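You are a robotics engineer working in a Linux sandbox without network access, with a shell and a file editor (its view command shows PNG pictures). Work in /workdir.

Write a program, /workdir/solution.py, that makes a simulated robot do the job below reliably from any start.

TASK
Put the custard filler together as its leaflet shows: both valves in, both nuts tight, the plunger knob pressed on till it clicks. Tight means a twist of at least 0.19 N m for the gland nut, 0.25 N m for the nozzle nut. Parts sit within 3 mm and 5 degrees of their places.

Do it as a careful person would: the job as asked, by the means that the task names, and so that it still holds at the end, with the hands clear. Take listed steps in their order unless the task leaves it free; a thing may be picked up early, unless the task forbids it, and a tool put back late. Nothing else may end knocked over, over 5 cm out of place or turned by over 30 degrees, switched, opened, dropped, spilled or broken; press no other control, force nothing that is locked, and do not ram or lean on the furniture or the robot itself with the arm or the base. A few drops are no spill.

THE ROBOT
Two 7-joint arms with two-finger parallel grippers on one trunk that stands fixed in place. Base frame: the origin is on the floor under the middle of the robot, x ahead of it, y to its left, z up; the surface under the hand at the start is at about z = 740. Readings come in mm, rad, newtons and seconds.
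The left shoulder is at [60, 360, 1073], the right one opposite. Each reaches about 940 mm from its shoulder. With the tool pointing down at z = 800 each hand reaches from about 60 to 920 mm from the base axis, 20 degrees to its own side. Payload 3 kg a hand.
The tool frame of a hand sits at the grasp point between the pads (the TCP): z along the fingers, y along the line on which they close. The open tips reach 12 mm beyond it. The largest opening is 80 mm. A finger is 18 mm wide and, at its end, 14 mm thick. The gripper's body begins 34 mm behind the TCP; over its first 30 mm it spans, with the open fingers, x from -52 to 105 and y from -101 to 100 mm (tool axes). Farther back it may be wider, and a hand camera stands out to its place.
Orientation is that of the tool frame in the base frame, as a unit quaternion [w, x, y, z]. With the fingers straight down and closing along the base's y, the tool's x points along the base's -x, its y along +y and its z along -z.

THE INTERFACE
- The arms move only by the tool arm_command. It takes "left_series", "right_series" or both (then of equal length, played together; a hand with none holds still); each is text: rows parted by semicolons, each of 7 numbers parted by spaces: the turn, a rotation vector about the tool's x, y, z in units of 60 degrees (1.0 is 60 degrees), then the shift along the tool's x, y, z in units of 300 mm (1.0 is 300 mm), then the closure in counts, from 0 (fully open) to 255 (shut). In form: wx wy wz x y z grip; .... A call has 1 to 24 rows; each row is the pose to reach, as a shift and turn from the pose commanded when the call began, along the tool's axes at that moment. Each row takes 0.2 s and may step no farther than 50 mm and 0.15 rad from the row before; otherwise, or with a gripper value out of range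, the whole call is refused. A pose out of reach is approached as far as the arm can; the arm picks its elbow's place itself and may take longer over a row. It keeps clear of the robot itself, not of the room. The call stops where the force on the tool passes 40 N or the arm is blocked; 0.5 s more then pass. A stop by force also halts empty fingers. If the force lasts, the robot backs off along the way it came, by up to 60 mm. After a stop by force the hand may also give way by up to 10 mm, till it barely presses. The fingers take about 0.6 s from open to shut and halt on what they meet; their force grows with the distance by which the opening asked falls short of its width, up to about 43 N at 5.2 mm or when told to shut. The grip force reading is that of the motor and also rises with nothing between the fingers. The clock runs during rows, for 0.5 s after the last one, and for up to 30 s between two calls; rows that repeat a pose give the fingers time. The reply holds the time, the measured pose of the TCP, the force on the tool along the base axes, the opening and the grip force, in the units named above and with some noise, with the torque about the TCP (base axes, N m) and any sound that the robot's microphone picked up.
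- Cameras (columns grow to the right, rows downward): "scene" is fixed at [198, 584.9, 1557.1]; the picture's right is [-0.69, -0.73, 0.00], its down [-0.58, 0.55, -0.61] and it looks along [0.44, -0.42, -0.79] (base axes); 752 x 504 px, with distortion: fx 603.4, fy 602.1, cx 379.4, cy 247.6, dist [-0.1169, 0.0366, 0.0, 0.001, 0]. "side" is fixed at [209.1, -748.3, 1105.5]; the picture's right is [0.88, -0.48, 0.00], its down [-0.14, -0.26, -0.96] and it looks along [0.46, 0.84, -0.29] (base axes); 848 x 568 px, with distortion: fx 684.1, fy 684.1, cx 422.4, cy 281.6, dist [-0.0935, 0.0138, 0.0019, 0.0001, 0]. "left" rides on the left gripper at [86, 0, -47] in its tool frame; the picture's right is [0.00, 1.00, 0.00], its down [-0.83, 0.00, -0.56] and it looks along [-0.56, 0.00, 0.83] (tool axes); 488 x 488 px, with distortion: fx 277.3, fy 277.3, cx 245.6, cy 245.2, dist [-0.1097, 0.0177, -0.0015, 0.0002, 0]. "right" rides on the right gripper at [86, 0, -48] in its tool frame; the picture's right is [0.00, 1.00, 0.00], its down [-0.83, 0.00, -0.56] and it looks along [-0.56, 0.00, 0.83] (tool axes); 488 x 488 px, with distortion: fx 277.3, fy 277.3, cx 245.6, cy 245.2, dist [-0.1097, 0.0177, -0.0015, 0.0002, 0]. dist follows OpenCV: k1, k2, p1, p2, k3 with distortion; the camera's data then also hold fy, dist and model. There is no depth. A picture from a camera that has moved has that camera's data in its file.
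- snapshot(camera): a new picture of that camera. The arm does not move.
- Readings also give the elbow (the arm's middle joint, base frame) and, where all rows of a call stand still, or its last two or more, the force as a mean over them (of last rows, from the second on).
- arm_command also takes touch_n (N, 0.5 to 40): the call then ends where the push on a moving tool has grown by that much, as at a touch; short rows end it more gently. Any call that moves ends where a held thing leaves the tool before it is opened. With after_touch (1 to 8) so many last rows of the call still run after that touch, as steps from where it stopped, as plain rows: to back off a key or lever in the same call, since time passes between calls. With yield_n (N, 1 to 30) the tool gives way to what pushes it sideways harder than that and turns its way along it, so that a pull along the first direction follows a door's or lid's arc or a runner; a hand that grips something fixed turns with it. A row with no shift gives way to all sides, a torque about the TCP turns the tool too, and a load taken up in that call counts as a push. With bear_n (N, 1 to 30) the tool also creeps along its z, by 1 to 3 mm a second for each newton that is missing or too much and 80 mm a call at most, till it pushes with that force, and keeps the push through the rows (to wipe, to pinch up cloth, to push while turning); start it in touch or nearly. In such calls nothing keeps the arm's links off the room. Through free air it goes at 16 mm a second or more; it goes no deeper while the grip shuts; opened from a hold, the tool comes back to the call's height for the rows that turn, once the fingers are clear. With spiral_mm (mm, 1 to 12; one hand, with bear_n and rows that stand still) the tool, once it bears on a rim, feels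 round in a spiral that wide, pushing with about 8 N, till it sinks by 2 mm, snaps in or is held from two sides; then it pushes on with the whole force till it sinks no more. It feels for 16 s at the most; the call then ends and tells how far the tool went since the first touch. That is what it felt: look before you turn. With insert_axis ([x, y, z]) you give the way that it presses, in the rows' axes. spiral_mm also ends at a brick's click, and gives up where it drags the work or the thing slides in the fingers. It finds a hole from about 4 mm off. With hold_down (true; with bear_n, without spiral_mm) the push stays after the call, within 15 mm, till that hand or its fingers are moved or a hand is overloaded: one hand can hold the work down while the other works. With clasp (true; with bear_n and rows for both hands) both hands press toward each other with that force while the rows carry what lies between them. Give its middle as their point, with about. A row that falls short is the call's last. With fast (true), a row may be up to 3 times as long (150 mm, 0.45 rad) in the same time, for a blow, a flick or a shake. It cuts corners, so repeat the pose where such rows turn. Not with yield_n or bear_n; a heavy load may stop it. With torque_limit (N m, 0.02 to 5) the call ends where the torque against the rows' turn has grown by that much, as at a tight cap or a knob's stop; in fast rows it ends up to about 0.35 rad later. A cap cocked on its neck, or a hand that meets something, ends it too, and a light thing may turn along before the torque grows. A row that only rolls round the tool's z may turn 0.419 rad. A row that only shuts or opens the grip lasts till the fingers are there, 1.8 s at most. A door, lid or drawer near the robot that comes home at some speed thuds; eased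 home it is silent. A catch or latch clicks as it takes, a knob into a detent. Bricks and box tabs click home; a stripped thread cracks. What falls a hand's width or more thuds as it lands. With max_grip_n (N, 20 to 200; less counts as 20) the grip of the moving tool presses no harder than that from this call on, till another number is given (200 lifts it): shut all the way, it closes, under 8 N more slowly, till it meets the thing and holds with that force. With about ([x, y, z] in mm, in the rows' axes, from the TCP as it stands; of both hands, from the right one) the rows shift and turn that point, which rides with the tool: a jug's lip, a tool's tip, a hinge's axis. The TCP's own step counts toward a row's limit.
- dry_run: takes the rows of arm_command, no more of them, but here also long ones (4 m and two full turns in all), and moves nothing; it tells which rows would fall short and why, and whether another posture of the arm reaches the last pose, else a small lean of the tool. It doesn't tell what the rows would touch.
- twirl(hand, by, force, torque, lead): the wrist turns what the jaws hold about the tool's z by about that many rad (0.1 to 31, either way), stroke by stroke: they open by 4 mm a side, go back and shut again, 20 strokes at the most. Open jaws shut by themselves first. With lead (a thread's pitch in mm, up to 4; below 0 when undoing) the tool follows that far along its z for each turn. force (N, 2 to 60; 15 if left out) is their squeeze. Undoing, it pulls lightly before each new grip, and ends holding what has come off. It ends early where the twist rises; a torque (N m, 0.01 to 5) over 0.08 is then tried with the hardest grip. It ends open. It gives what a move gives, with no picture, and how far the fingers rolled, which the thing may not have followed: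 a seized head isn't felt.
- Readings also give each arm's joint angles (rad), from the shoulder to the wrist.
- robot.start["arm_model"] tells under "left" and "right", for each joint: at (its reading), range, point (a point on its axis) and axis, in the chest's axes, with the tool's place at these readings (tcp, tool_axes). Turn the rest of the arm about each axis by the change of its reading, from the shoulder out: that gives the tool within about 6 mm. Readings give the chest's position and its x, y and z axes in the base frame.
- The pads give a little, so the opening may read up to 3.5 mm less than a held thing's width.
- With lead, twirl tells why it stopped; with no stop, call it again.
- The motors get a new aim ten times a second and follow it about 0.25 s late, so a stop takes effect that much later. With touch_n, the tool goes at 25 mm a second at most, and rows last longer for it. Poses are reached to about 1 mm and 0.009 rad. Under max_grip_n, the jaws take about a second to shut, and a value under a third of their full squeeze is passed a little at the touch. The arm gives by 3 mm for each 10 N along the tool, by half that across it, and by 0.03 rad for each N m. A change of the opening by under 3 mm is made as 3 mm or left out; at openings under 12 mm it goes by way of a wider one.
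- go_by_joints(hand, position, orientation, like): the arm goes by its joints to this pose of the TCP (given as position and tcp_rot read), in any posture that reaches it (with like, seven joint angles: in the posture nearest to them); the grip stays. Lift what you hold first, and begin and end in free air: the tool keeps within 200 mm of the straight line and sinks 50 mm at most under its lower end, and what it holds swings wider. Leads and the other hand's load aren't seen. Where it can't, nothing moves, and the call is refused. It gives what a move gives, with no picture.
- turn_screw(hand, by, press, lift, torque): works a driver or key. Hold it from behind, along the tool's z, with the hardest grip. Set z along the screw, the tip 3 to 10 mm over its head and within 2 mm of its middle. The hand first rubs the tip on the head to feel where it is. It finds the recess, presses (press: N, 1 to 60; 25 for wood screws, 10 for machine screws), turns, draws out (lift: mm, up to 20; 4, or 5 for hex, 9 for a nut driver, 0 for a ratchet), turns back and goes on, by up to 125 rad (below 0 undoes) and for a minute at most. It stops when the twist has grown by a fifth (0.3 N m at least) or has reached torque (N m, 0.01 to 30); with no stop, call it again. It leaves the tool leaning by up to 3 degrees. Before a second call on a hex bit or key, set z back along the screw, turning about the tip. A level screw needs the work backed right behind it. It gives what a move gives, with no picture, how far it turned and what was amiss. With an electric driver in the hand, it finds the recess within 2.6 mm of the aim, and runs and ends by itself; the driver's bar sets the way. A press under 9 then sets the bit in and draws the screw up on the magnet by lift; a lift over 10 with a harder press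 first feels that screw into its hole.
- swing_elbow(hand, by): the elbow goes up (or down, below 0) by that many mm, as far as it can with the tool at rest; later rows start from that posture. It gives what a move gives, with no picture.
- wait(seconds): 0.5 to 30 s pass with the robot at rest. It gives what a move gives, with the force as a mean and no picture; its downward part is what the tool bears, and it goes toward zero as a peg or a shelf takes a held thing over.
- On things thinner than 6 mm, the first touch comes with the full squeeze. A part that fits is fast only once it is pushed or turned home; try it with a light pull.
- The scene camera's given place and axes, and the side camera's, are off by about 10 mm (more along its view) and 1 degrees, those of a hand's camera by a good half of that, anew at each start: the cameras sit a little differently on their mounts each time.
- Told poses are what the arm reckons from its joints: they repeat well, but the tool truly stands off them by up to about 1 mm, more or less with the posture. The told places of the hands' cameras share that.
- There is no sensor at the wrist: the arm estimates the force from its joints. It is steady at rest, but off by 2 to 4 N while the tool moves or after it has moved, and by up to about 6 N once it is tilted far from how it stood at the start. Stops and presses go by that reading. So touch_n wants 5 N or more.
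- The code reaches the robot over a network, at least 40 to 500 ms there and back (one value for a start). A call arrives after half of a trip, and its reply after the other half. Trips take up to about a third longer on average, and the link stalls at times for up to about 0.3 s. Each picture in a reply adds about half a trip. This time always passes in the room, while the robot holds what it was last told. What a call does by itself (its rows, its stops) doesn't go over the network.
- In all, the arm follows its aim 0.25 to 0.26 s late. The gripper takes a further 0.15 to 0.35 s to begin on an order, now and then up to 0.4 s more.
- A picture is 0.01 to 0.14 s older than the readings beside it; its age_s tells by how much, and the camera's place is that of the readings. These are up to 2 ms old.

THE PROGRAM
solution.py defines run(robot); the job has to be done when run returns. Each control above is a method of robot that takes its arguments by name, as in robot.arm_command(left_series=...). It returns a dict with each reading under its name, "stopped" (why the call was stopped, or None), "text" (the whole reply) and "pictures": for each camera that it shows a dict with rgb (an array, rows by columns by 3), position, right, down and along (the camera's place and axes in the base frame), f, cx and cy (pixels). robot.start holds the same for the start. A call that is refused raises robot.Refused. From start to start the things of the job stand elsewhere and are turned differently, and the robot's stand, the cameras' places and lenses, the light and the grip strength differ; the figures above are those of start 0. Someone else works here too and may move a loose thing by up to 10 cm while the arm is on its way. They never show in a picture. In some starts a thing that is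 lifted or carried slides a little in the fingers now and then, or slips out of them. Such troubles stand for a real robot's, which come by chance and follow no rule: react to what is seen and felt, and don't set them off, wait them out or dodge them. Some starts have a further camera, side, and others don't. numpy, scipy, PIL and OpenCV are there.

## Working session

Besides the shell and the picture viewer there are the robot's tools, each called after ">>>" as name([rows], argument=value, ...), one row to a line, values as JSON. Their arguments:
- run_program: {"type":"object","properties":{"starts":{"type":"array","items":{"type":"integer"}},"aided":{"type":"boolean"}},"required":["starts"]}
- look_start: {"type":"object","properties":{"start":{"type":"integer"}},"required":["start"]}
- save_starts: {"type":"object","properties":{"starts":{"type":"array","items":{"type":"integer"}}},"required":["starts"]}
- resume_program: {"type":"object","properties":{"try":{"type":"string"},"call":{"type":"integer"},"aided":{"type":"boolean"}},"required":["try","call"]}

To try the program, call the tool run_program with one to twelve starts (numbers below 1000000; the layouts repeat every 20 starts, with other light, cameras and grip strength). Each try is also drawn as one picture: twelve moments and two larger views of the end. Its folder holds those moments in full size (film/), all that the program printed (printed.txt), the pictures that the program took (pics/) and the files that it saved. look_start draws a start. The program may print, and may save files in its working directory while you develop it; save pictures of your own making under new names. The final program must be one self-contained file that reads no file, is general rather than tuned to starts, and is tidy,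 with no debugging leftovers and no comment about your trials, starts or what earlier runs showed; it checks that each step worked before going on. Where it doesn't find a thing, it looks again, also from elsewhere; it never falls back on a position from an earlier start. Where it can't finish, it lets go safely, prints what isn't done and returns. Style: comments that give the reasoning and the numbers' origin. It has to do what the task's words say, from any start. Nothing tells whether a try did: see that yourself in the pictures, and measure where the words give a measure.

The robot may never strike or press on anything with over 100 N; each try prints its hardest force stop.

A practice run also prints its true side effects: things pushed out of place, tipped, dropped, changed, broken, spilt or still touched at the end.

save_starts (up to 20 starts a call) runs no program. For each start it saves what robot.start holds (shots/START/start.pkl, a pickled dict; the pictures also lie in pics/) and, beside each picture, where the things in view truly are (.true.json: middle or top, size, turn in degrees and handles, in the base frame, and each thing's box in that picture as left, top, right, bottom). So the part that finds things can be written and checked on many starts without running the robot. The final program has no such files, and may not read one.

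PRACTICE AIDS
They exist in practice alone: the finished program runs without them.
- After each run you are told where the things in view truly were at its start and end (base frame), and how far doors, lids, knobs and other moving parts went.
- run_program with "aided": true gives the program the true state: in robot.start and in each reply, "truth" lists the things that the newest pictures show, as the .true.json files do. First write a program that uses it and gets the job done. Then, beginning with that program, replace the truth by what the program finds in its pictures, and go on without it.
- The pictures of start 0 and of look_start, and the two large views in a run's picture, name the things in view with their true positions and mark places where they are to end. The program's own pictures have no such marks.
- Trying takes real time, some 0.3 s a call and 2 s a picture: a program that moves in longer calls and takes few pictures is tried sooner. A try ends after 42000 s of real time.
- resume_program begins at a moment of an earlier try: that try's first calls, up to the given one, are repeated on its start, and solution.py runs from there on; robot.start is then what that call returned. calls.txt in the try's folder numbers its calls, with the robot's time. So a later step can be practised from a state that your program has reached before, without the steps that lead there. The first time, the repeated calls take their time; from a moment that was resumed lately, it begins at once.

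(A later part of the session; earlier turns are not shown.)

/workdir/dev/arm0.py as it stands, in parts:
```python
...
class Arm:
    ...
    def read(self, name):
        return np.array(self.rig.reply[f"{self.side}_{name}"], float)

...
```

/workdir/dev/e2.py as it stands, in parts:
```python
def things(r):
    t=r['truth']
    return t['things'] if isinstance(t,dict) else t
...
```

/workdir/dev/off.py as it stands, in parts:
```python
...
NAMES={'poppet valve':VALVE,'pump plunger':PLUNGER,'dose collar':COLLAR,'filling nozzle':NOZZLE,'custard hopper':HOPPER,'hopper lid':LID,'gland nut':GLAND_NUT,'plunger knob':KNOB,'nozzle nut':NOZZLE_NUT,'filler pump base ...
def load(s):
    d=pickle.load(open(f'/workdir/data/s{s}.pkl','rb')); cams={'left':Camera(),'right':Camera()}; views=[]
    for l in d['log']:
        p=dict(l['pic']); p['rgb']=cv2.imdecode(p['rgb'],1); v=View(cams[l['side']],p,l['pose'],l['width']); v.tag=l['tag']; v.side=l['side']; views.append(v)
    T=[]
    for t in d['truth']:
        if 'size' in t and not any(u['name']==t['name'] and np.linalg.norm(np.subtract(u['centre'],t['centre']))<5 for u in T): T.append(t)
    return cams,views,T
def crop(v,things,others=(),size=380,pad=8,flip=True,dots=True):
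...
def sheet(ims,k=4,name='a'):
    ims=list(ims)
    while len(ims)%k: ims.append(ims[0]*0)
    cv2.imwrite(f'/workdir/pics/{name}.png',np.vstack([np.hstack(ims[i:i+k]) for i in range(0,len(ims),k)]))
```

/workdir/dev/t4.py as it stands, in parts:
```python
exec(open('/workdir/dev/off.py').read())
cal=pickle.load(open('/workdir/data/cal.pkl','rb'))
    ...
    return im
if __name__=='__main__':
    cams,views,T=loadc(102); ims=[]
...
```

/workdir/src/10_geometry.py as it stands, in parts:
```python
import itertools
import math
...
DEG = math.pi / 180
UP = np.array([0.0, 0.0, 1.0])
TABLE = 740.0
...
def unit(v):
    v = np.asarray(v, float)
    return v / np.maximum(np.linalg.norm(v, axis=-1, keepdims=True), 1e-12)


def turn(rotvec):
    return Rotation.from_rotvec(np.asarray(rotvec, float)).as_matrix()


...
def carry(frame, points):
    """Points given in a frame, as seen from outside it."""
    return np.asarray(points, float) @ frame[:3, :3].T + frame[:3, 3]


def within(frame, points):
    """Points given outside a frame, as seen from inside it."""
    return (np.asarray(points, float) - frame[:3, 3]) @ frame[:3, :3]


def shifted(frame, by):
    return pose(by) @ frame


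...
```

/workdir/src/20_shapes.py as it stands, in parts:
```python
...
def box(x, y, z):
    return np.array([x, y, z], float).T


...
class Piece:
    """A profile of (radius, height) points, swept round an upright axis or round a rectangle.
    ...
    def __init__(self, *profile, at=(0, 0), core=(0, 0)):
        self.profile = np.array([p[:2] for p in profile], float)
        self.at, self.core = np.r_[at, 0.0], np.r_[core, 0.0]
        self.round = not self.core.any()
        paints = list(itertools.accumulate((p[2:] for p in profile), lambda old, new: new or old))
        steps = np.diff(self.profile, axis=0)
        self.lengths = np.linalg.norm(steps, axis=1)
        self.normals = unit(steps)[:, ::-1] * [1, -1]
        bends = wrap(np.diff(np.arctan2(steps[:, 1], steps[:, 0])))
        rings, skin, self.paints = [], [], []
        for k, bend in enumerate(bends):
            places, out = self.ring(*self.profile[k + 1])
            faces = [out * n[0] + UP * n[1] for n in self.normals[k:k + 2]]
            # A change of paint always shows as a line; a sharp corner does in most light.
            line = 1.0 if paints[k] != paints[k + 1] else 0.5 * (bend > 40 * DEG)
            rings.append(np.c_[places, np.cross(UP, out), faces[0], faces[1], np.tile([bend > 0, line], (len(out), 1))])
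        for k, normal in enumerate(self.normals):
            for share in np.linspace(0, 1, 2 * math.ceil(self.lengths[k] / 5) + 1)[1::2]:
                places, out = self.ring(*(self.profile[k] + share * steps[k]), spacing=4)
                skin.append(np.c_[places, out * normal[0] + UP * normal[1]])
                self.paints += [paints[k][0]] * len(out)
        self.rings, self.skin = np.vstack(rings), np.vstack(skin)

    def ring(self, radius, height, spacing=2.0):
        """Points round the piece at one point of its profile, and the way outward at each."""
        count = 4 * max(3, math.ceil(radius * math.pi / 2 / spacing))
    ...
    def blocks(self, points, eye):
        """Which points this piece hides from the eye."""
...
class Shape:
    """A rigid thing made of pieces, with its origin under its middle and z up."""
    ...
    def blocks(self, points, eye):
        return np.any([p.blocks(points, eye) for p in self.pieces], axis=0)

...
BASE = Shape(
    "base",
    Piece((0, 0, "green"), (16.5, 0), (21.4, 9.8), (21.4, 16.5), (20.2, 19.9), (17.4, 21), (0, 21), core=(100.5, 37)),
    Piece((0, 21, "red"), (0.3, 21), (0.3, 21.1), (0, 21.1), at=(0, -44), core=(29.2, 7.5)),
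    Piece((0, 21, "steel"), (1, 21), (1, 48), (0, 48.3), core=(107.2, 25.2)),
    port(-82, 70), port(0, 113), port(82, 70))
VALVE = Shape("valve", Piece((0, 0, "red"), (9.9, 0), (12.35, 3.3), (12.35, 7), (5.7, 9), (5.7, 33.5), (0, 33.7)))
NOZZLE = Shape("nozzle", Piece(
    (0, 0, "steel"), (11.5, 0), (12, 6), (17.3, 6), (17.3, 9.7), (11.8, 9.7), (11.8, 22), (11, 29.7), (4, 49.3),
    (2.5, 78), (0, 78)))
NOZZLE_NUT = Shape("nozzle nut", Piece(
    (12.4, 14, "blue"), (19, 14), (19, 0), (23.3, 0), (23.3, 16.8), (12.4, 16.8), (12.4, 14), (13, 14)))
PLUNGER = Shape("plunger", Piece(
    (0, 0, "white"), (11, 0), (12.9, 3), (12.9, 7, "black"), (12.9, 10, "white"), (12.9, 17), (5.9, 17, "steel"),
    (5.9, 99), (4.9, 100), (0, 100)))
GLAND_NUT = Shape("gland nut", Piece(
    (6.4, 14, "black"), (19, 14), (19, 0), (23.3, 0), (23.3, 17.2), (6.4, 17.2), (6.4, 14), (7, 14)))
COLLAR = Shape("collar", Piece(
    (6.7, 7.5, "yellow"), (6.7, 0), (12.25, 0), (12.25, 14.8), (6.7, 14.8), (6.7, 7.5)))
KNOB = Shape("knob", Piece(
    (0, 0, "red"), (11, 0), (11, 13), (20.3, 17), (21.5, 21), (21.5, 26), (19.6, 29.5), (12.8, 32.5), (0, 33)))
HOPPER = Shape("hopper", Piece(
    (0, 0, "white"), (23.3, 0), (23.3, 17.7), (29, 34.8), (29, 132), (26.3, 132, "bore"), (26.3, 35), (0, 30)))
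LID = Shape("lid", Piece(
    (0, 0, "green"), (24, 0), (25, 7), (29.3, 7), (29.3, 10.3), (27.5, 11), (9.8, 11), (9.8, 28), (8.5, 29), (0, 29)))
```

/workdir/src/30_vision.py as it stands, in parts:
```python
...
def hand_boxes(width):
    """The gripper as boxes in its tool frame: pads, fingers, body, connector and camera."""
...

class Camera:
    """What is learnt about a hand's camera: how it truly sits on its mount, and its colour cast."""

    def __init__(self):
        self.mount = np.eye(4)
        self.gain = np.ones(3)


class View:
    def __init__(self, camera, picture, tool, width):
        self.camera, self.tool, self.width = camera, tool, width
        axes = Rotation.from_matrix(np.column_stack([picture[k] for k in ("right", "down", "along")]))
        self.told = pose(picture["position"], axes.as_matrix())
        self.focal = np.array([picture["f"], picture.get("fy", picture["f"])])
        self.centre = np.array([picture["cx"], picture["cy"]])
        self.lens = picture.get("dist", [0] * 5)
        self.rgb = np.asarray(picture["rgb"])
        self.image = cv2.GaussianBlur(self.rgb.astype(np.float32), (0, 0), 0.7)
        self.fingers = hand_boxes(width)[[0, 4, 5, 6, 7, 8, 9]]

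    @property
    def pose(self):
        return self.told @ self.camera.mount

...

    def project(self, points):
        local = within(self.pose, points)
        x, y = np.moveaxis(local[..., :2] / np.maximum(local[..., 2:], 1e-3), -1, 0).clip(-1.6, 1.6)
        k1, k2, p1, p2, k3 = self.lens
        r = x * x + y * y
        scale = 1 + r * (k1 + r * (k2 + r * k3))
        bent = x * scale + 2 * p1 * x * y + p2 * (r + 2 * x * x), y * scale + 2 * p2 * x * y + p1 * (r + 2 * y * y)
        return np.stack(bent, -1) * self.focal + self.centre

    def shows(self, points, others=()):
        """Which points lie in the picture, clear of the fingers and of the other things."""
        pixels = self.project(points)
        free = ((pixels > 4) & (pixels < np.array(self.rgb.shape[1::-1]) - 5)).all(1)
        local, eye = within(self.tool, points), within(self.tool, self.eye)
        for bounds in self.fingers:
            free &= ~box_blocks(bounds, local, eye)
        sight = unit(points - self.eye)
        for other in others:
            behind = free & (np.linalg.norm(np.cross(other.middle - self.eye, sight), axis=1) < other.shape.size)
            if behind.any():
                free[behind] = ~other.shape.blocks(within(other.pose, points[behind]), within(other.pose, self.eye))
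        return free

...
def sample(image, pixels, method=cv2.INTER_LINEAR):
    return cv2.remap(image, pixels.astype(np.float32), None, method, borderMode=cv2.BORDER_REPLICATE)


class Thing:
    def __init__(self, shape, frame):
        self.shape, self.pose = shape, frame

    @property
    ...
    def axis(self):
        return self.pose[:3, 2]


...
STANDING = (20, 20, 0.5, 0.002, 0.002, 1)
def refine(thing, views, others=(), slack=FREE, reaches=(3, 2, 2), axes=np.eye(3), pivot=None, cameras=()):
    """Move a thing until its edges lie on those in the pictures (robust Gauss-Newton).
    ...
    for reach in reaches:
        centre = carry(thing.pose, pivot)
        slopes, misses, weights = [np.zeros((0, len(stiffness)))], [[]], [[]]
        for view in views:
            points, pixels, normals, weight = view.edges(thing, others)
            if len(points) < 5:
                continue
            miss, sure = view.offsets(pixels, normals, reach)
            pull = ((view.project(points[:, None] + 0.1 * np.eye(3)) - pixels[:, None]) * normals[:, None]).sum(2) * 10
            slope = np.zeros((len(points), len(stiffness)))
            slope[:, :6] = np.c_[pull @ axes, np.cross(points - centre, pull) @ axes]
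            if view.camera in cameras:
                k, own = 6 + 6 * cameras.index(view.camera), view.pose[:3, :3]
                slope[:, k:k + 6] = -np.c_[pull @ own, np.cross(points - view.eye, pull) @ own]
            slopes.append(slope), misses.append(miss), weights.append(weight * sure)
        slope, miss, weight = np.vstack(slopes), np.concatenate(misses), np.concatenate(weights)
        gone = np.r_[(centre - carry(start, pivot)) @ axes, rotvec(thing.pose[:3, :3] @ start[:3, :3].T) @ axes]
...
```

View /workdir/pics/a.png

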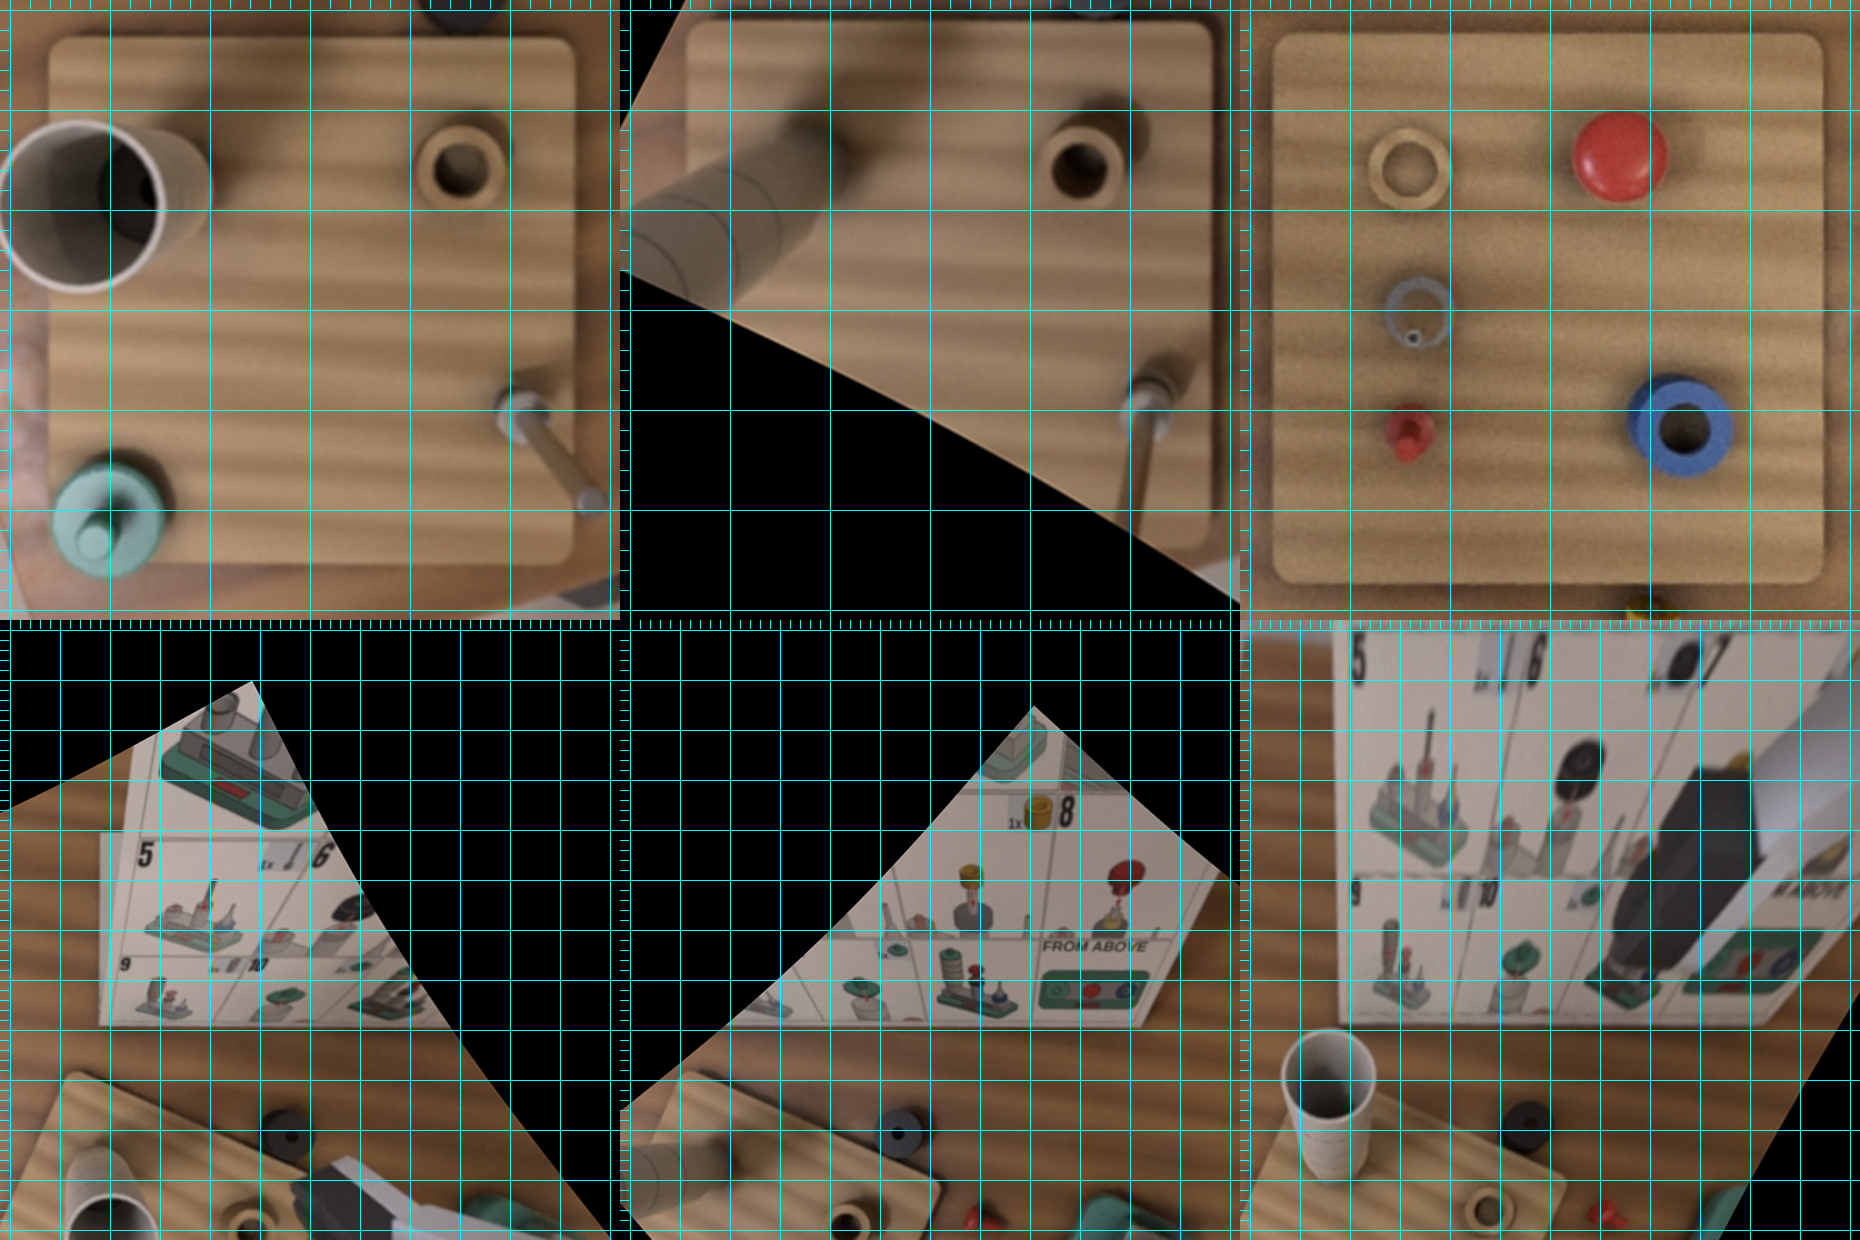

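```bash
cd /workdir; python - <<'E'
s=open('src/20_shapes.py').read()
s=s.replace('''                self.paints += [paints[k][0]] * len(out)
''','''                self.paints += [paints[k][0]] * len(out)
        for x, y in itertools.product(*(np.arange(-half, half, 10) + 5 for half in core)):
            skin.append(np.r_[self.at + (x, y, self.profile[-1, 1]), UP])
            self.paints.append(paints[-1][0])
''')
s+='''BOARD = Shape("board", Piece((0, 0, "wood"), (12, 0), (12, 10), (0, 10), core=(128, 128)))
TALL_RING = Shape("ring", Piece((14, 0, "wood"), (22, 0), (22, 20), (14, 20), (14, 0)))
LOW_RING = Shape("ring", Piece((14, 0, "wood"), (21, 0), (21, 5), (14, 5), (14, 0)))
LEAFLET = Shape("leaflet", Piece((0, 0, "white"), (1, 0), (1, 2), (0, 2), at=(0, 148.5), core=(209, 147.5)))
LEAFLET_LEAN = 62 * DEG
'''
open('src/20_shapes.py','w').write(s)
s=open('src/10_geometry.py').read()
s=s.replace('import itertools','import functools\nimport itertools')
s=s.replace('''def turn(rotvec)''','''def ramp(value, low, high):
    return np.clip((value - low) / (high - low), 0, 1)


def turn(rotvec)''')
open('src/10_geometry.py','w').write(s)
s=open('src/30_vision.py').read()
s=s.replace('''    """What is learnt about a hand's camera: how it truly sits on its mount, and its colour cast."""

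    def __init__(self):
        self.mount = np.eye(4)
        self.gain = np.ones(3)
''','''    """How a hand's camera truly sits on its mount, as a correction to its told pose."""

    def __init__(self):
        self.mount = np.eye(4)
''')
s=s.replace('''    def project(self, points):
''','''    @functools.cached_property
    def paints(self):
        """For each paint a picture of how well the pixels match it, from 0 to 1.

        Colours are logarithms of ratios, measured from the wood in the same picture, which takes
        out cast and exposure. As (red/green, blue/green), grey then lies at (-0.25, 0.33), green at
        (-0.63, 0.25), blue at (-0.6, 0.73), red at (0.65, 0.15) and yellow at (0, -0.6).
        """
        logs = np.log(self.image + 4)
        colour = np.dstack([logs[..., 0] - logs[..., 1], logs[..., 2] - logs[..., 1], logs.mean(2)])
        a, b = colour[::4, ::4, 0], colour[::4, ::4, 1]
        wood = colour[::4, ::4][(a - b > 0.42) & (a > 0.1) & (a < 0.5) & (b < -0.15) & (b > -0.6)]
        usual = np.tile(np.float32([0.28, -0.35, 4.4]), (200, 1))  # counts only where no wood shows
        a, b, light = cv2.split(colour - np.median(np.vstack([wood, usual]), axis=0))
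        green = ramp(a, -0.36, -0.5) * ramp(b, 0.52, 0.42)
        blue = ramp(a, -0.3, -0.42) * ramp(b, 0.46, 0.6)
        pale = (1.9 * b - 1.5 * a) * (1 - green) * (1 - blue)  # 0 on wood, 1 on grey
        grey = ramp(pale, 0.3, 0.65)
        return {"red": ramp(a, 0.2, 0.42) * ramp(b, -0.4, -0.2), "green": green, "blue": blue,
                "yellow": ramp(b, -0.18, -0.36) * ramp(a, 0.3, 0.15), "bore": grey, "steel": ramp(pale, 0.1, 0.55),
                "white": grey * ramp(light, -0.5, 0.0), "black": grey * ramp(light, 0.1, -0.35),
                "wood": ramp(np.hypot(a, b), 0.28, 0.14), "light": light}

    @functools.cached_property
    def grain(self):
        """Edge strength (0 to 1) with the edge's direction as a doubled angle, in two channels."""
        dx, dy = (cv2.Sobel(self.image, cv2.CV_32F, k, 1 - k, scale=1 / 8) for k in (1, 0))
        field = np.dstack([(dx * dx - dy * dy).sum(2), (2 * dx * dy).sum(2)])
        field /= (self.image.mean(2, keepdims=True) + 20) / 100
        return field / (np.linalg.norm(field, axis=2, keepdims=True) + 6 ** 2)

    @functools.cached_property
    def soft_grain(self):
        return cv2.GaussianBlur(self.grain, (0, 0), 1.0)

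    @functools.cached_property
    def clear(self):
        """A picture that is 0 on the hand itself and at the border, and 1 elsewhere."""
        mask = np.zeros(self.rgb.shape[:2], np.float32)
        mask[3:-3, 3:-3] = 1
        for bounds in self.fingers:
            outline = self.project(carry(self.tool, corners(bounds, 5)))
            cv2.fillConvexPoly(mask, cv2.convexHull(outline.astype(np.int32)), 0)
        return cv2.erode(mask, np.ones((7, 7)))

    def project(self, points):
''')
s=s.replace('''class Camera:''','''def corners(bounds, count=2):
    return np.array(list(itertools.product(*np.linspace(*bounds, count).T)))


class Camera:''')
s=s.replace('''    def shows(self''','''    def slopes(self, points):
        """How the pixel of each point moves for each mm along the base's axes."""
        return (self.project(points[:, None] + 0.1 * np.eye(3)) - self.project(points)[:, None]) * 10

    def shows(self''')
s=s.replace("pull = ((view.project(points[:, None] + 0.1 * np.eye(3)) - pixels[:, None]) * normals[:, None]).sum(2) * 10","pull = (view.slopes(points) * normals[:, None]).sum(2)")
open('src/30_vision.py','w').write(s)
E
cat > src/35_search.py <<'E'


# ---------------------------------------------------------------- finding things

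CELL = 4.0
PLAN = np.stack(np.meshgrid(np.arange(240, 1200, CELL), np.arange(-840, 840, CELL), 0, indexing="ij"), -1)[:, :, 0]


def plan_map(views, paint, height):
    """The views laid over each other on a level plane: how much of a paint shows at each place."""
    total, count = 0, 0.3
    for view in views:
        key = height, view.camera.mount.tobytes()
        if key not in view.planes:
            view.planes[key] = view.project(PLAN + UP * (TABLE + height)).astype(np.float32)
        seen = sample(view.clear, view.planes[key])
        total, count = total + seen * sample(view.paints[paint], view.planes[key]), count + seen
    return total / count


def sweep(patches, span):
    """Match a pattern of (map, x range, y range, weight) patches at all places and headings.

    Returns the best match and its heading for each cell of the plan.
    """
    half = np.abs([patch[1:3] for patch in patches]).max() * 1.42 // CELL + 1
    cells = np.stack(np.mgrid[-half:half + 1, -half:half + 1], -1) * CELL
    headings = np.arange(0, span, 3 * DEG)
    layers = {id(patch[0]): patch[0] for patch in patches}
    matches = []
    for heading in headings:
        x, y = np.moveaxis(cells @ turn(UP * heading)[:2, :2], -1, 0)
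        kernels = dict.fromkeys(layers, 0)
        for layer, (x0, x1), (y0, y1), weight in patches:
            inside = (x > x0) & (x < x1) & (y > y0) & (y < y1)
            kernels[id(layer)] += weight * inside / inside.sum()
        matches.append(sum(cv2.filter2D(layers[k], -1, kernels[k], borderType=cv2.BORDER_CONSTANT) for k in layers))
    return np.max(matches, axis=0), headings[np.argmax(matches, axis=0)]


def peaks(match, apart, count):
    """The cells of the highest peaks of a map, so many mm apart at least."""
    match = match.copy()
    for _ in range(count):
        cell = np.unravel_index(match.argmax(), match.shape)
        yield cell
        match[np.linalg.norm(PLAN - PLAN[cell], axis=2) < apart] = -np.inf


def standing(shape, cell, headings):
    return Thing(shape, pose(PLAN[cell] + UP * TABLE, turn(UP * headings[cell])))


def likeness(thing, views, others=(), shifts=np.zeros((1, 3))):
    """How well the pictures show the thing, from 0 to 1, for each of some shifts of it.

    Half of it is edges where the shape has them, half the right paints, ending at its outline.
    """
    shape, total, count = thing.shape, np.zeros(len(shifts)), 0.3
    pick = slice(None, None, len(shape.skin) // 250 + 1)
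    skin, paints = shape.skin[pick], shape.paints[pick]
    for view in views:
        def moved(points, pixels):
            return pixels[:, None] + shifts @ view.slopes(points)

        points, pixels, normals, weights = view.edges(thing, others)
        if len(points) < 15:
            continue
        at = moved(points, pixels)
        grain = sample(view.soft_grain if len(shifts) > 1 else view.grain, at)
        x, y = normals.T * np.sqrt(weights / weights.sum())
        edges = (x * x - y * y) @ grain[..., 0] + (2 * x * y) @ grain[..., 1]
        eye = within(thing.pose, view.eye)
        spots = skin[:, :3] + 0.3 * skin[:, 3:]
        facing = (unit(eye - spots) * skin[:, 3:]).sum(1)
        facing[shape.blocks(spots, eye)] = 0
        spots = carry(thing.pose, spots)
        share = view.shows(spots[facing > 0.3], others).mean() if (facing > 0.3).any() else 0
        facing[~view.shows(spots, others)] = 0
        if (facing > 0.3).sum() < 3:
            continue
        painted = 0
        for paint in np.unique(paints[facing > 0.3]):
            those = (paints == paint) & (facing > 0.3)
            painted += facing[those] @ sample(view.paints[paint], moved(spots[those], view.project(spots[those])))
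        beyond = sample(view.paints[shape.paints[0]], at + 3 * normals[:, None])
        outline = weights == 1
        painted = painted / facing[facing > 0.3].sum() - 0.5 * outline @ beyond / max(outline.sum(), 1)
        total += share * (edges + painted) / 2
        count += share
    return total / count


def best_views(views, place, count, others=()):
    """The views that show a place largest and most freely."""
    around = place + corners(box(*[(-15, 15)] * 3))
    merits = [view.shows(around, others).mean() ** 2 / np.linalg.norm(view.eye - place) for view in views]
    return [views[k] for k in np.argsort(merits)[::-1][:count] if merits[k] > 0]


def rests(shape, place, tilts):
    """Poses of a part at rest on the table at these tilts, with its thickest part over a place."""
    thick = UP * shape.profile[shape.profile[:, 0] > 0.95 * shape.profile[:, 0].max(), 1].mean()
    for tilt in tilts:
        count = max(1, round(math.sin(tilt * DEG) * max(12, 0.7 * shape.size)))
        for heading in np.arange(count) * 2 * math.pi / count:
            axes = turn(UP * heading) @ turn([0, tilt * DEG, 0])
            foot = place - axes @ thick
            yield pose([foot[0], foot[1], TABLE - (shape.hull @ axes[2]).min()], axes)


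def overlaps(thing, others):
    """Whether a guess stands inside something that is already known."""
    for other in others:
        if other.shape is LEAFLET:
            x, y, z = within(other.pose, thing.middle)
            inside = abs(x) < 220 and y > -200 and z < 8
        else:
            gap = np.linalg.norm(other.shape.skin[:, :3] - within(other.pose, thing.middle), axis=1).min()
            inside = other.shape.paints[0] != "wood" and (gap < 4 or np.linalg.norm(other.middle - thing.middle) < 15)
        if inside:
            return True
    return False


def search(shape, views, others, area=True, levels=(0, 10), enough=0.62):
    """Look for a part, standing or lying, within an area of the plan. Returns the best guess."""
    paint = shape.paints[0]
    radius = min(shape.profile[:, 0].max(), 24) / CELL
    blobs = []
    for level in levels:
        layer = plan_map(views, paint, level + 7)
        blobs.append(cv2.GaussianBlur(layer, (0, 0), 0.55 * radius) - cv2.GaussianBlur(layer, (0, 0), 1.5 * radius))
    blobs = np.max(blobs, axis=0) * area
    for other in others:
        if other.shape is LEAFLET:
            x, y, z = np.moveaxis(within(other.pose, PLAN + UP * TABLE), -1, 0)
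            blobs[(np.abs(x) < 230) & (z < 0)] = 0
        elif other.shape.paints[0] != "wood" and (other.shape is not BASE or max(levels) < 20):
            low = carry(other.pose, other.shape.hull)
            outline = (low[low[:, 2] < TABLE + 40, :2] - PLAN[0, 0, :2])[:, ::-1] / CELL
            if len(outline):
                cv2.fillConvexPoly(blobs, cv2.convexHull(outline.round().astype(np.int32)), 0)
    seeds = [PLAN[cell] for cell in peaks(blobs, 25, 8) if blobs[cell] > max(0.02, 0.25 * blobs.max())]
    steps = np.linspace(-1, 1, 11) * max(10, 0.7 * shape.profile[:, 0].max())
    shifts = np.array(list(itertools.product(steps, steps, levels)))
    best = Thing(shape, np.eye(4))
    for tilts in ((0,), RESTING_TILTS[shape]):
        guesses = []
        for seed in seeds:
            near = best_views(views, seed + UP * (TABLE + 20), 3, others)
            for frame in rests(shape, seed, tilts):
                match = likeness(Thing(shape, frame), near, others, shifts)
                guesses.append((match.max(), shifted(frame, shifts[match.argmax()])))
        for _, frame in sorted(guesses, key=lambda guess: -guess[0])[:5]:
            thing = Thing(shape, frame)
            near = best_views(views, thing.middle, 6, others)
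            refine(thing, near, others, (8, 8, 4, 0.2, 0.2, 0.2), (5, 4, 3, 3, 2, 2))
            thing.match = likeness(thing, near, others)[0]
            if thing.match > best.match and not overlaps(thing, others):
                best = thing
        if best.match > enough and best.axis[2] > 0.99:
            break
    return best


# Degrees from upright at which a part may rest: on its side, on its head, or against an edge.
RESTING_TILTS = {VALVE: (104,), NOZZLE: (98, 80), NOZZLE_NUT: (22, 90, 180), PLUNGER: (95, 80), COLLAR: (30, 90),
                 GLAND_NUT: (22, 90, 180), KNOB: (22, 60, 130, 180), HOPPER: (90,), LID: (22, 135, 180)}


def find_base(views, others=(), cameras=()):
    """The green plate beside the steel block gives the base's place, the red label its heading."""
    green, red = (plan_map(views, paint, 21) for paint in ("green", "red"))
    match, headings = sweep([(green, (-115, 115), (34, 56), 1), (green, (-115, 115), (-56, -34), 1),
                             (green, (-135, 135), (64, 80), -1), (green, (-135, 135), (-80, -64), -1),
                             (green, (128, 144), (-56, 56), -0.5), (green, (-144, -128), (-56, 56), -0.5),
                             (red, (-28, 28), (-51, -37), 1)], 2 * math.pi)
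    base = standing(BASE, next(peaks(match, 1, 1)), headings)
    refine(base, views, others, (20, 20, 2, 0.002, 0.002, 1), (14, 12, 10, 8, 6, 5, 4, 3, 2, 2), cameras=cameras)
    base.match = likeness(base, best_views(views, base.middle, 6), others)[0]
    return base


def find_leaflet(views, others):
    """The leaflet shows as a white strip, 420 mm long, that rises out of the wood."""
    white, wood = plan_map(views, "white", 3), plan_map(views, "wood", 3)
    match, headings = sweep([(white, (-205, 205), (2, 26), 1), (wood, (-205, 205), (-26, -4), 1),
                             (white, (-250, -218), (0, 20), -0.4), (white, (218, 250), (0, 20), -0.4)], 2 * math.pi)
    guesses = []
    for cell in peaks(match, 60, 6):
        leaflet = standing(LEAFLET, cell, headings)
        leaflet.pose = leaflet.pose @ pose(axes=turn([LEAFLET_LEAN, 0, 0]))
        refine(leaflet, views, others, STANDING, (8, 5, 3, 2), pivot=np.zeros(3))
        leaflet.match = likeness(leaflet, views, others)[0]
        guesses.append(leaflet)
    return max(guesses, key=lambda thing: thing.match)


def find_boards(views, others):
    """The two boards are lighter than the table. Each has a ring, 70 to 75 mm off both middle lines."""
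    wood = plan_map(views, "wood", 10)
    light = plan_map(views, "wood light", 10) / (wood + 0.05)
    patches = []
    for side, (near, far, weight) in itertools.product((-1, 1), ((124, 139, 1), (141, 154, -1))):
        band = sorted((side * near, side * far))
        patches += [(light, (-125, 125), band, weight), (light, band, (-125, 125), weight)]
    match, headings = sweep(patches, math.pi / 2)
    found = []
    for cell in peaks(match * (cv2.blur(wood, (65, 65)) > 0.6), 270, 2):
        board = standing(BOARD, cell, headings)
        near = best_views(views, board.middle, 6)
        refine(board, near, others, STANDING, (5, 3, 2))
        rings = [Thing(shape, board.pose @ pose(axes=turn(UP * quarter * math.pi / 2)) @ pose((x, 70, 10)))
                 for shape, x in ((TALL_RING, 75), (LOW_RING, 70)) for quarter in range(4)]
        found += [board, max(rings, key=lambda ring: likeness(ring, near, others)[0])]
    return found
E
python - <<'E'
s=open('/workdir/src/30_vision.py').read()
s=s.replace('''        self.fingers = hand_boxes(width)[[0, 4, 5, 6, 7, 8, 9]]
''','''        self.fingers = hand_boxes(width)[[0, 4, 5, 6, 7, 8, 9]]
        self.planes = {}
''')
s=s.replace('''        grey = ramp(pale, 0.3, 0.65)
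''','''        grey, wood = ramp(pale, 0.3, 0.65), ramp(np.hypot(a, b), 0.28, 0.14)
''').replace('''"wood": ramp(np.hypot(a, b), 0.28, 0.14), "light": light}''','''"wood": wood, "wood light": wood * light}''')
s=s.replace("self.shape, self.pose = shape, frame","self.shape, self.pose = shape, frame\n        self.match = 0.0")
open('/workdir/src/30_vision.py','w').write(s)
E
cat > dev/t5.py <<'E'
exec(open('/workdir/dev/off.py').read())
def scene(s,verbose=True):
    cams,views,T=load(s); t0=time.process_time(); out=[]
    def report(th,key):
        c=[t for t in T if (NAMES.get(t['name']) is th.shape) or (th.shape.name in t['name'] and th.shape in(BOARD,LEAFLET))]
        tilt=math.degrees(math.acos(np.clip(th.axis[2],-1,1)))
        if not c: out.append(f'{key} ?{th.match:.2f}'); return
        mid=th.middle if th.shape is not LEAFLET else th.pose[:3,3]+np.cross(UP,th.pose[:3,0])*96
        t=min(c,key=lambda t:np.linalg.norm(mid-t['centre'])); k=2 if th.shape in(BOARD,LEAFLET) else 3; e=np.linalg.norm((mid-t['centre'])[:k]); dt=0 if k==2 else abs(tilt-t['tilt'])
        if th.shape is COLLAR: dt=min(dt,abs(180-tilt-t['tilt']))
        out.append(f"{key} {th.match:.2f}/{e:.1f}"+(f"/{dt:.0f}d" if dt>3 else '')+('!!!' if e>4 or dt>8 else ''))
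    base=find_base(views,(),list(cams.values())); things=[base]; report(base,'base')
    things.append(find_leaflet(views,things)); report(things[-1],'leaf')
    bs=find_boards(views,things); things+=bs; report(bs[0],'b'); report(bs[2],'b')
    out.append(str([(int(r.shape.height),within(pose(b.pose[:3,3]),r.middle)[:2].round(-1).astype(int).tolist()) for b,r in (bs[:2],bs[2:])]).replace(' ',''))
    t1=time.process_time()
    for sh in (LID,KNOB,NOZZLE_NUT,COLLAR,VALVE,VALVE,HOPPER,GLAND_NUT,PLUNGER,NOZZLE):
        th=search(sh,views,things); report(th,sh.name[:3] if sh is not NOZZLE_NUT else 'nut'); things.append(th)
    print(s,' '.join(out),'t %.0f+%.0f'%(t1-t0,time.process_time()-t1),flush=True)
    return views,things,T
if __name__=='__main__':
    for s in map(int,sys.argv[1:]): scene(s)
E
export OPENBLAS_NUM_THREADS=1; python dev/t5.py $(seq 100 109) > /tmp/a.txt 2>&1 & python dev/t5.py $(seq 110 119) > /tmp/b.txt 2>&1; wait; cat /tmp/a.txt /tmp/b.txt
```

```text
100 base 0.72/0.7 leaf 0.79/1.8 b 0.00/0.3 b 0.00/0.5 [(5,[70,70]),(20,[80,-60])] lid 0.70/0.7 kno 0.85/0.5 nut 0.88/0.6 col 0.84/1.0 val 0.73/0.6 val 0.73/0.5 hop 0.72/0.6 gla 0.74/0.9 plu 0.41/562.6/4d!!! noz 0.57/0.3 t 5+17
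101 base 0.70/1.5 leaf 0.72/1.5 b 0.00/1.1 b 0.00/1.1 [(20,[70,-80]),(5,[70,70])] lid 0.76/1.9 kno 0.80/2.1 nut 0.85/2.4 col 0.80/2.3 val 0.72/1.4 val 0.69/1.7 hop 0.70/1.4 gla 0.62/1.8 plu 0.73/1.1 noz 0.51/1.4 t 5+15
102 base 0.72/0.7 leaf 0.80/1.3 b 0.00/0.5 b 0.00/0.3 [(20,[40,-90]),(5,[70,70])] lid 0.65/0.8/5d kno 0.83/0.6 nut 0.84/0.9 col 0.69/0.3 val 0.68/0.7 val 0.75/0.9 hop 0.43/1254.7/88d!!! gla 0.71/1.0 plu 0.54/2.5 noz 0.55/0.7 t 5+20
103 base 0.69/0.7 leaf 0.79/1.9 b 0.00/1.0 b 0.00/1.5 [(20,[80,-70]),(5,[70,70])] lid 0.75/0.9 kno 0.82/0.5 nut 0.82/0.9 col 0.82/1.0 val 0.73/1.3 val 0.66/1.0 hop 0.75/0.7 gla 0.73/0.6 plu 0.59/0.8 noz 0.56/1.1 t 5+16
104 base 0.70/1.3 leaf 0.77/2.2 b 0.00/0.4 b 0.00/1.5 [(20,[80,-60]),(5,[80,60])] lid 0.76/1.0 kno 0.78/1.7 nut 0.88/1.1 col 0.79/1.2 val 0.70/1.9 val 0.68/0.4 hop 0.70/0.8 gla 0.66/0.4 plu 0.56/1.4 noz 0.56/0.5 t 5+15
105 base 0.69/0.3 leaf 0.81/1.2 b 0.00/0.8 b 0.00/1.0 [(20,[60,-80]),(5,[50,80])] lid 0.74/0.8 kno 0.78/0.5 nut 0.84/0.5 col 0.81/0.7 val 0.70/1.1 val 0.66/1.5 hop 0.71/0.9 gla 0.56/2.1/5d plu 0.62/0.5 noz 0.54/0.4 t 5+20
106 base 0.68/0.7 leaf 0.78/1.9 b 0.00/1.4 b 0.00/0.3 [(20,[80,-70]),(5,[70,70])] lid 0.70/2.1 kno 0.84/1.2 nut 0.87/0.6 col 0.80/1.4 val 0.70/1.1 val 0.68/0.5 hop 0.67/1.2 gla 0.70/1.1 plu 0.60/2.1 noz 0.57/431.9/9d!!! t 5+18
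107 base 0.68/1.7 leaf 0.76/2.6 b 0.00/2.2 b 0.00/0.8 [(5,[70,70]),(20,[80,-60])] lid 0.76/0.9 kno 0.84/2.2 nut 0.83/2.3 col 0.83/1.3 val 0.70/0.3 val 0.68/1.9 hop 0.74/0.8 gla 0.78/1.9 plu 0.54/1.9 noz 0.51/310.1/76d!!! t 5+17
108 base 0.69/1.0 leaf 0.77/2.1 b 0.00/1.4 b 0.00/0.2 [(5,[60,80]),(20,[80,-70])] lid 0.73/0.8 kno 0.81/1.1 nut 0.84/1.2 col 0.79/1.7 val 0.68/1.2 val 0.68/0.7 hop 0.71/0.8 gla 0.75/1.2 plu 0.57/3.8 noz 0.53/1.2 t 5+16
109 base 0.67/1.4 leaf 0.76/0.1 b 0.00/0.7 b 0.00/0.8 [(20,[80,-60]),(5,[80,60])] lid 0.73/1.8 kno 0.82/0.8 nut 0.85/0.8 col 0.76/1.2 val 0.74/1.7 val 0.69/1.0 hop 0.45/1207.9/87d!!! gla 0.76/1.5 plu 0.61/1.4 noz 0.57/362.9/12d!!! t 5+20
110 base 0.69/1.2 leaf 0.76/1.5 b 0.00/1.2 b 0.00/1.3 [(20,[70,-70]),(5,[70,70])] lid 0.76/1.1 kno 0.82/1.2/3d nut 0.82/1.2 col 0.82/1.5 val 0.70/1.1 val 0.68/1.0 hop 0.31/1222.2/4d!!! gla 0.67/1.2 plu 0.64/1.1 noz 0.59/315.0/84d!!! t 5+15
111 base 0.68/1.0 leaf 0.79/2.7 b 0.00/0.7 b 0.00/1.2 [(20,[60,-80]),(5,[70,70])] lid 0.74/0.7 kno 0.80/1.1 nut 0.82/1.2 col 0.79/1.3 val 0.66/1.7 val 0.69/1.6 hop 0.78/0.8 gla 0.64/0.7 plu 0.60/3.6 noz 0.56/1.6 t 5+20
112 base 0.70/1.1 leaf 0.72/1.7 b 0.00/0.3 b 0.00/0.5 [(20,[80,-60]),(5,[70,70])] lid 0.81/10.8/136d!!! kno 0.82/0.6 nut 0.83/0.6 col 0.81/1.3 val 0.72/0.7 val 0.71/0.8 hop 0.69/0.7 gla 0.71/1.0 plu 0.47/2.3 noz 0.54/486.3/10d!!! t 5+17
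113 base 0.69/1.1 leaf 0.76/2.8 b 0.00/1.0 b 0.00/0.8 [(5,[70,70]),(20,[80,-70])] lid 0.71/1.2 kno 0.83/1.3 nut 0.85/1.9 col 0.79/1.2 val 0.66/0.8 val 0.63/0.5 hop 0.29/340.4/4d!!! gla 0.75/0.9 plu 0.58/2.6 noz 0.50/1.2 t 5+17
114 base 0.70/1.5 leaf 0.73/2.4 b 0.00/0.4 b 0.00/0.4 [(5,[70,70]),(20,[80,-70])] lid 0.62/1.1 kno 0.83/1.4 nut 0.83/2.0 col 0.86/1.6 val 0.73/0.2 val 0.66/1.1 hop 0.44/1209.5/89d!!! gla 0.61/1.2 plu 0.62/2.2 noz 0.57/0.9 t 5+20
115 base 0.69/1.1 leaf 0.79/1.6 b 0.00/0.5 b 0.00/1.2 [(5,[70,70]),(20,[70,-80])] lid 0.68/1.5 kno 0.82/0.7 nut 0.86/0.9 col 0.75/1.6 val 0.73/0.8 val 0.69/0.9 hop 0.66/0.5 gla 0.68/1.2 plu 0.63/1.4 noz 0.56/0.8 t 5+13
116 base 0.70/1.2 leaf ?0.71 b 0.00/0.2 b 0.00/0.7 [(5,[70,70]),(20,[60,-80])] lid 0.75/0.7 kno 0.78/0.2 nut 0.81/0.8 col 0.80/0.6 val 0.70/0.4 val 0.69/0.7 hop 0.70/0.4 gla 0.73/0.8 plu 0.64/2.6 noz 0.53/396.2/86d!!! t 5+14
117 base 0.70/1.1 leaf 0.80/2.8 b 0.00/0.2 b 0.00/0.2 [(5,[70,70]),(20,[70,-70])] lid 0.76/1.2 kno 0.83/0.4 nut 0.82/1.2 col 0.80/1.2 val 0.69/0.3 val 0.67/0.8 hop 0.47/740.9/93d!!! gla 0.67/1.0 plu 0.60/1.3 noz 0.47/423.6/80d!!! t 5+19
118 base 0.71/1.4 leaf 0.75/1.5 b 0.00/0.8 b 0.00/0.5 [(20,[70,-80]),(5,[70,70])] lid 0.79/10.4/146d!!! kno 0.84/1.1 nut 0.87/1.5 col 0.83/2.1 val 0.74/0.7 val 0.72/0.9 hop 0.79/0.9 gla 0.69/1.5 plu 0.63/2.2 noz 0.57/345.3/4d!!! t 5+13
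119 base 0.69/0.8 leaf 0.82/1.7 b 0.00/0.8 b 0.00/0.7 [(5,[70,70]),(20,[50,-90])] lid 0.78/1.2 kno 0.79/1.0 nut 0.83/1.3 col 0.77/1.9 val 0.68/0.8 val 0.68/0.9 hop 0.51/1179.5/83d!!! gla 0.65/1.1 plu 0.52/1.1 noz 0.53/0.8 t 5+20
```

```bash
cd /workdir; cat > dev/t6.py <<'E'
exec(open('/workdir/dev/t5.py').read().split("if __name__")[0])
ims=[]
for s,sh in ((106,NOZZLE),(107,NOZZLE),(112,NOZZLE),(118,NOZZLE),(100,PLUNGER),(112,LID)):
    views,things,T=scene(s); th=[t for t in things if t.shape is sh][0]; others=[t for t in things if t is not th]
    t=[t for t in T if NAMES.get(t['name']) is sh][0]; g=Thing(sh,pose(np.array(t['centre'])-sh.middle))
    near=best_views(views,g.middle,6,others); refine(g,near,others,(8,8,4,.3,.3,.3),(5,4,3,3,2,2,2,2)); print('   true',likeness(g,near,others),g.axis,'false at',th.middle)
    ims+=[crop(v,[g],others,310) for v in near[:4]]+[crop(v,[th],others,310) for v in best_views(views,th.middle,2,others)]
sheet(ims,6)
E
python dev/t6.py | grep true
```

```text
   true [0.52] [-0.    0.01  1.  ] false at [953.35  80.59 781.71]
   true [0.53] [-0.02  0.    1.  ] false at [890.23 -99.   761.78]
   true [0.53] [ 0.01 -0.    1.  ] false at [1047.42   34.06  781.37]
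   true [0.55] [-0.  0.  1.] false at [1050.66  -97.12  781.73]
   true [0.57] [ 0.01 -0.01  1.  ] false at [879.38  47.39 787.32]
   true [0.74] [-0.36 -0.06  0.93] false at [604.95 133.81 751.94]
```

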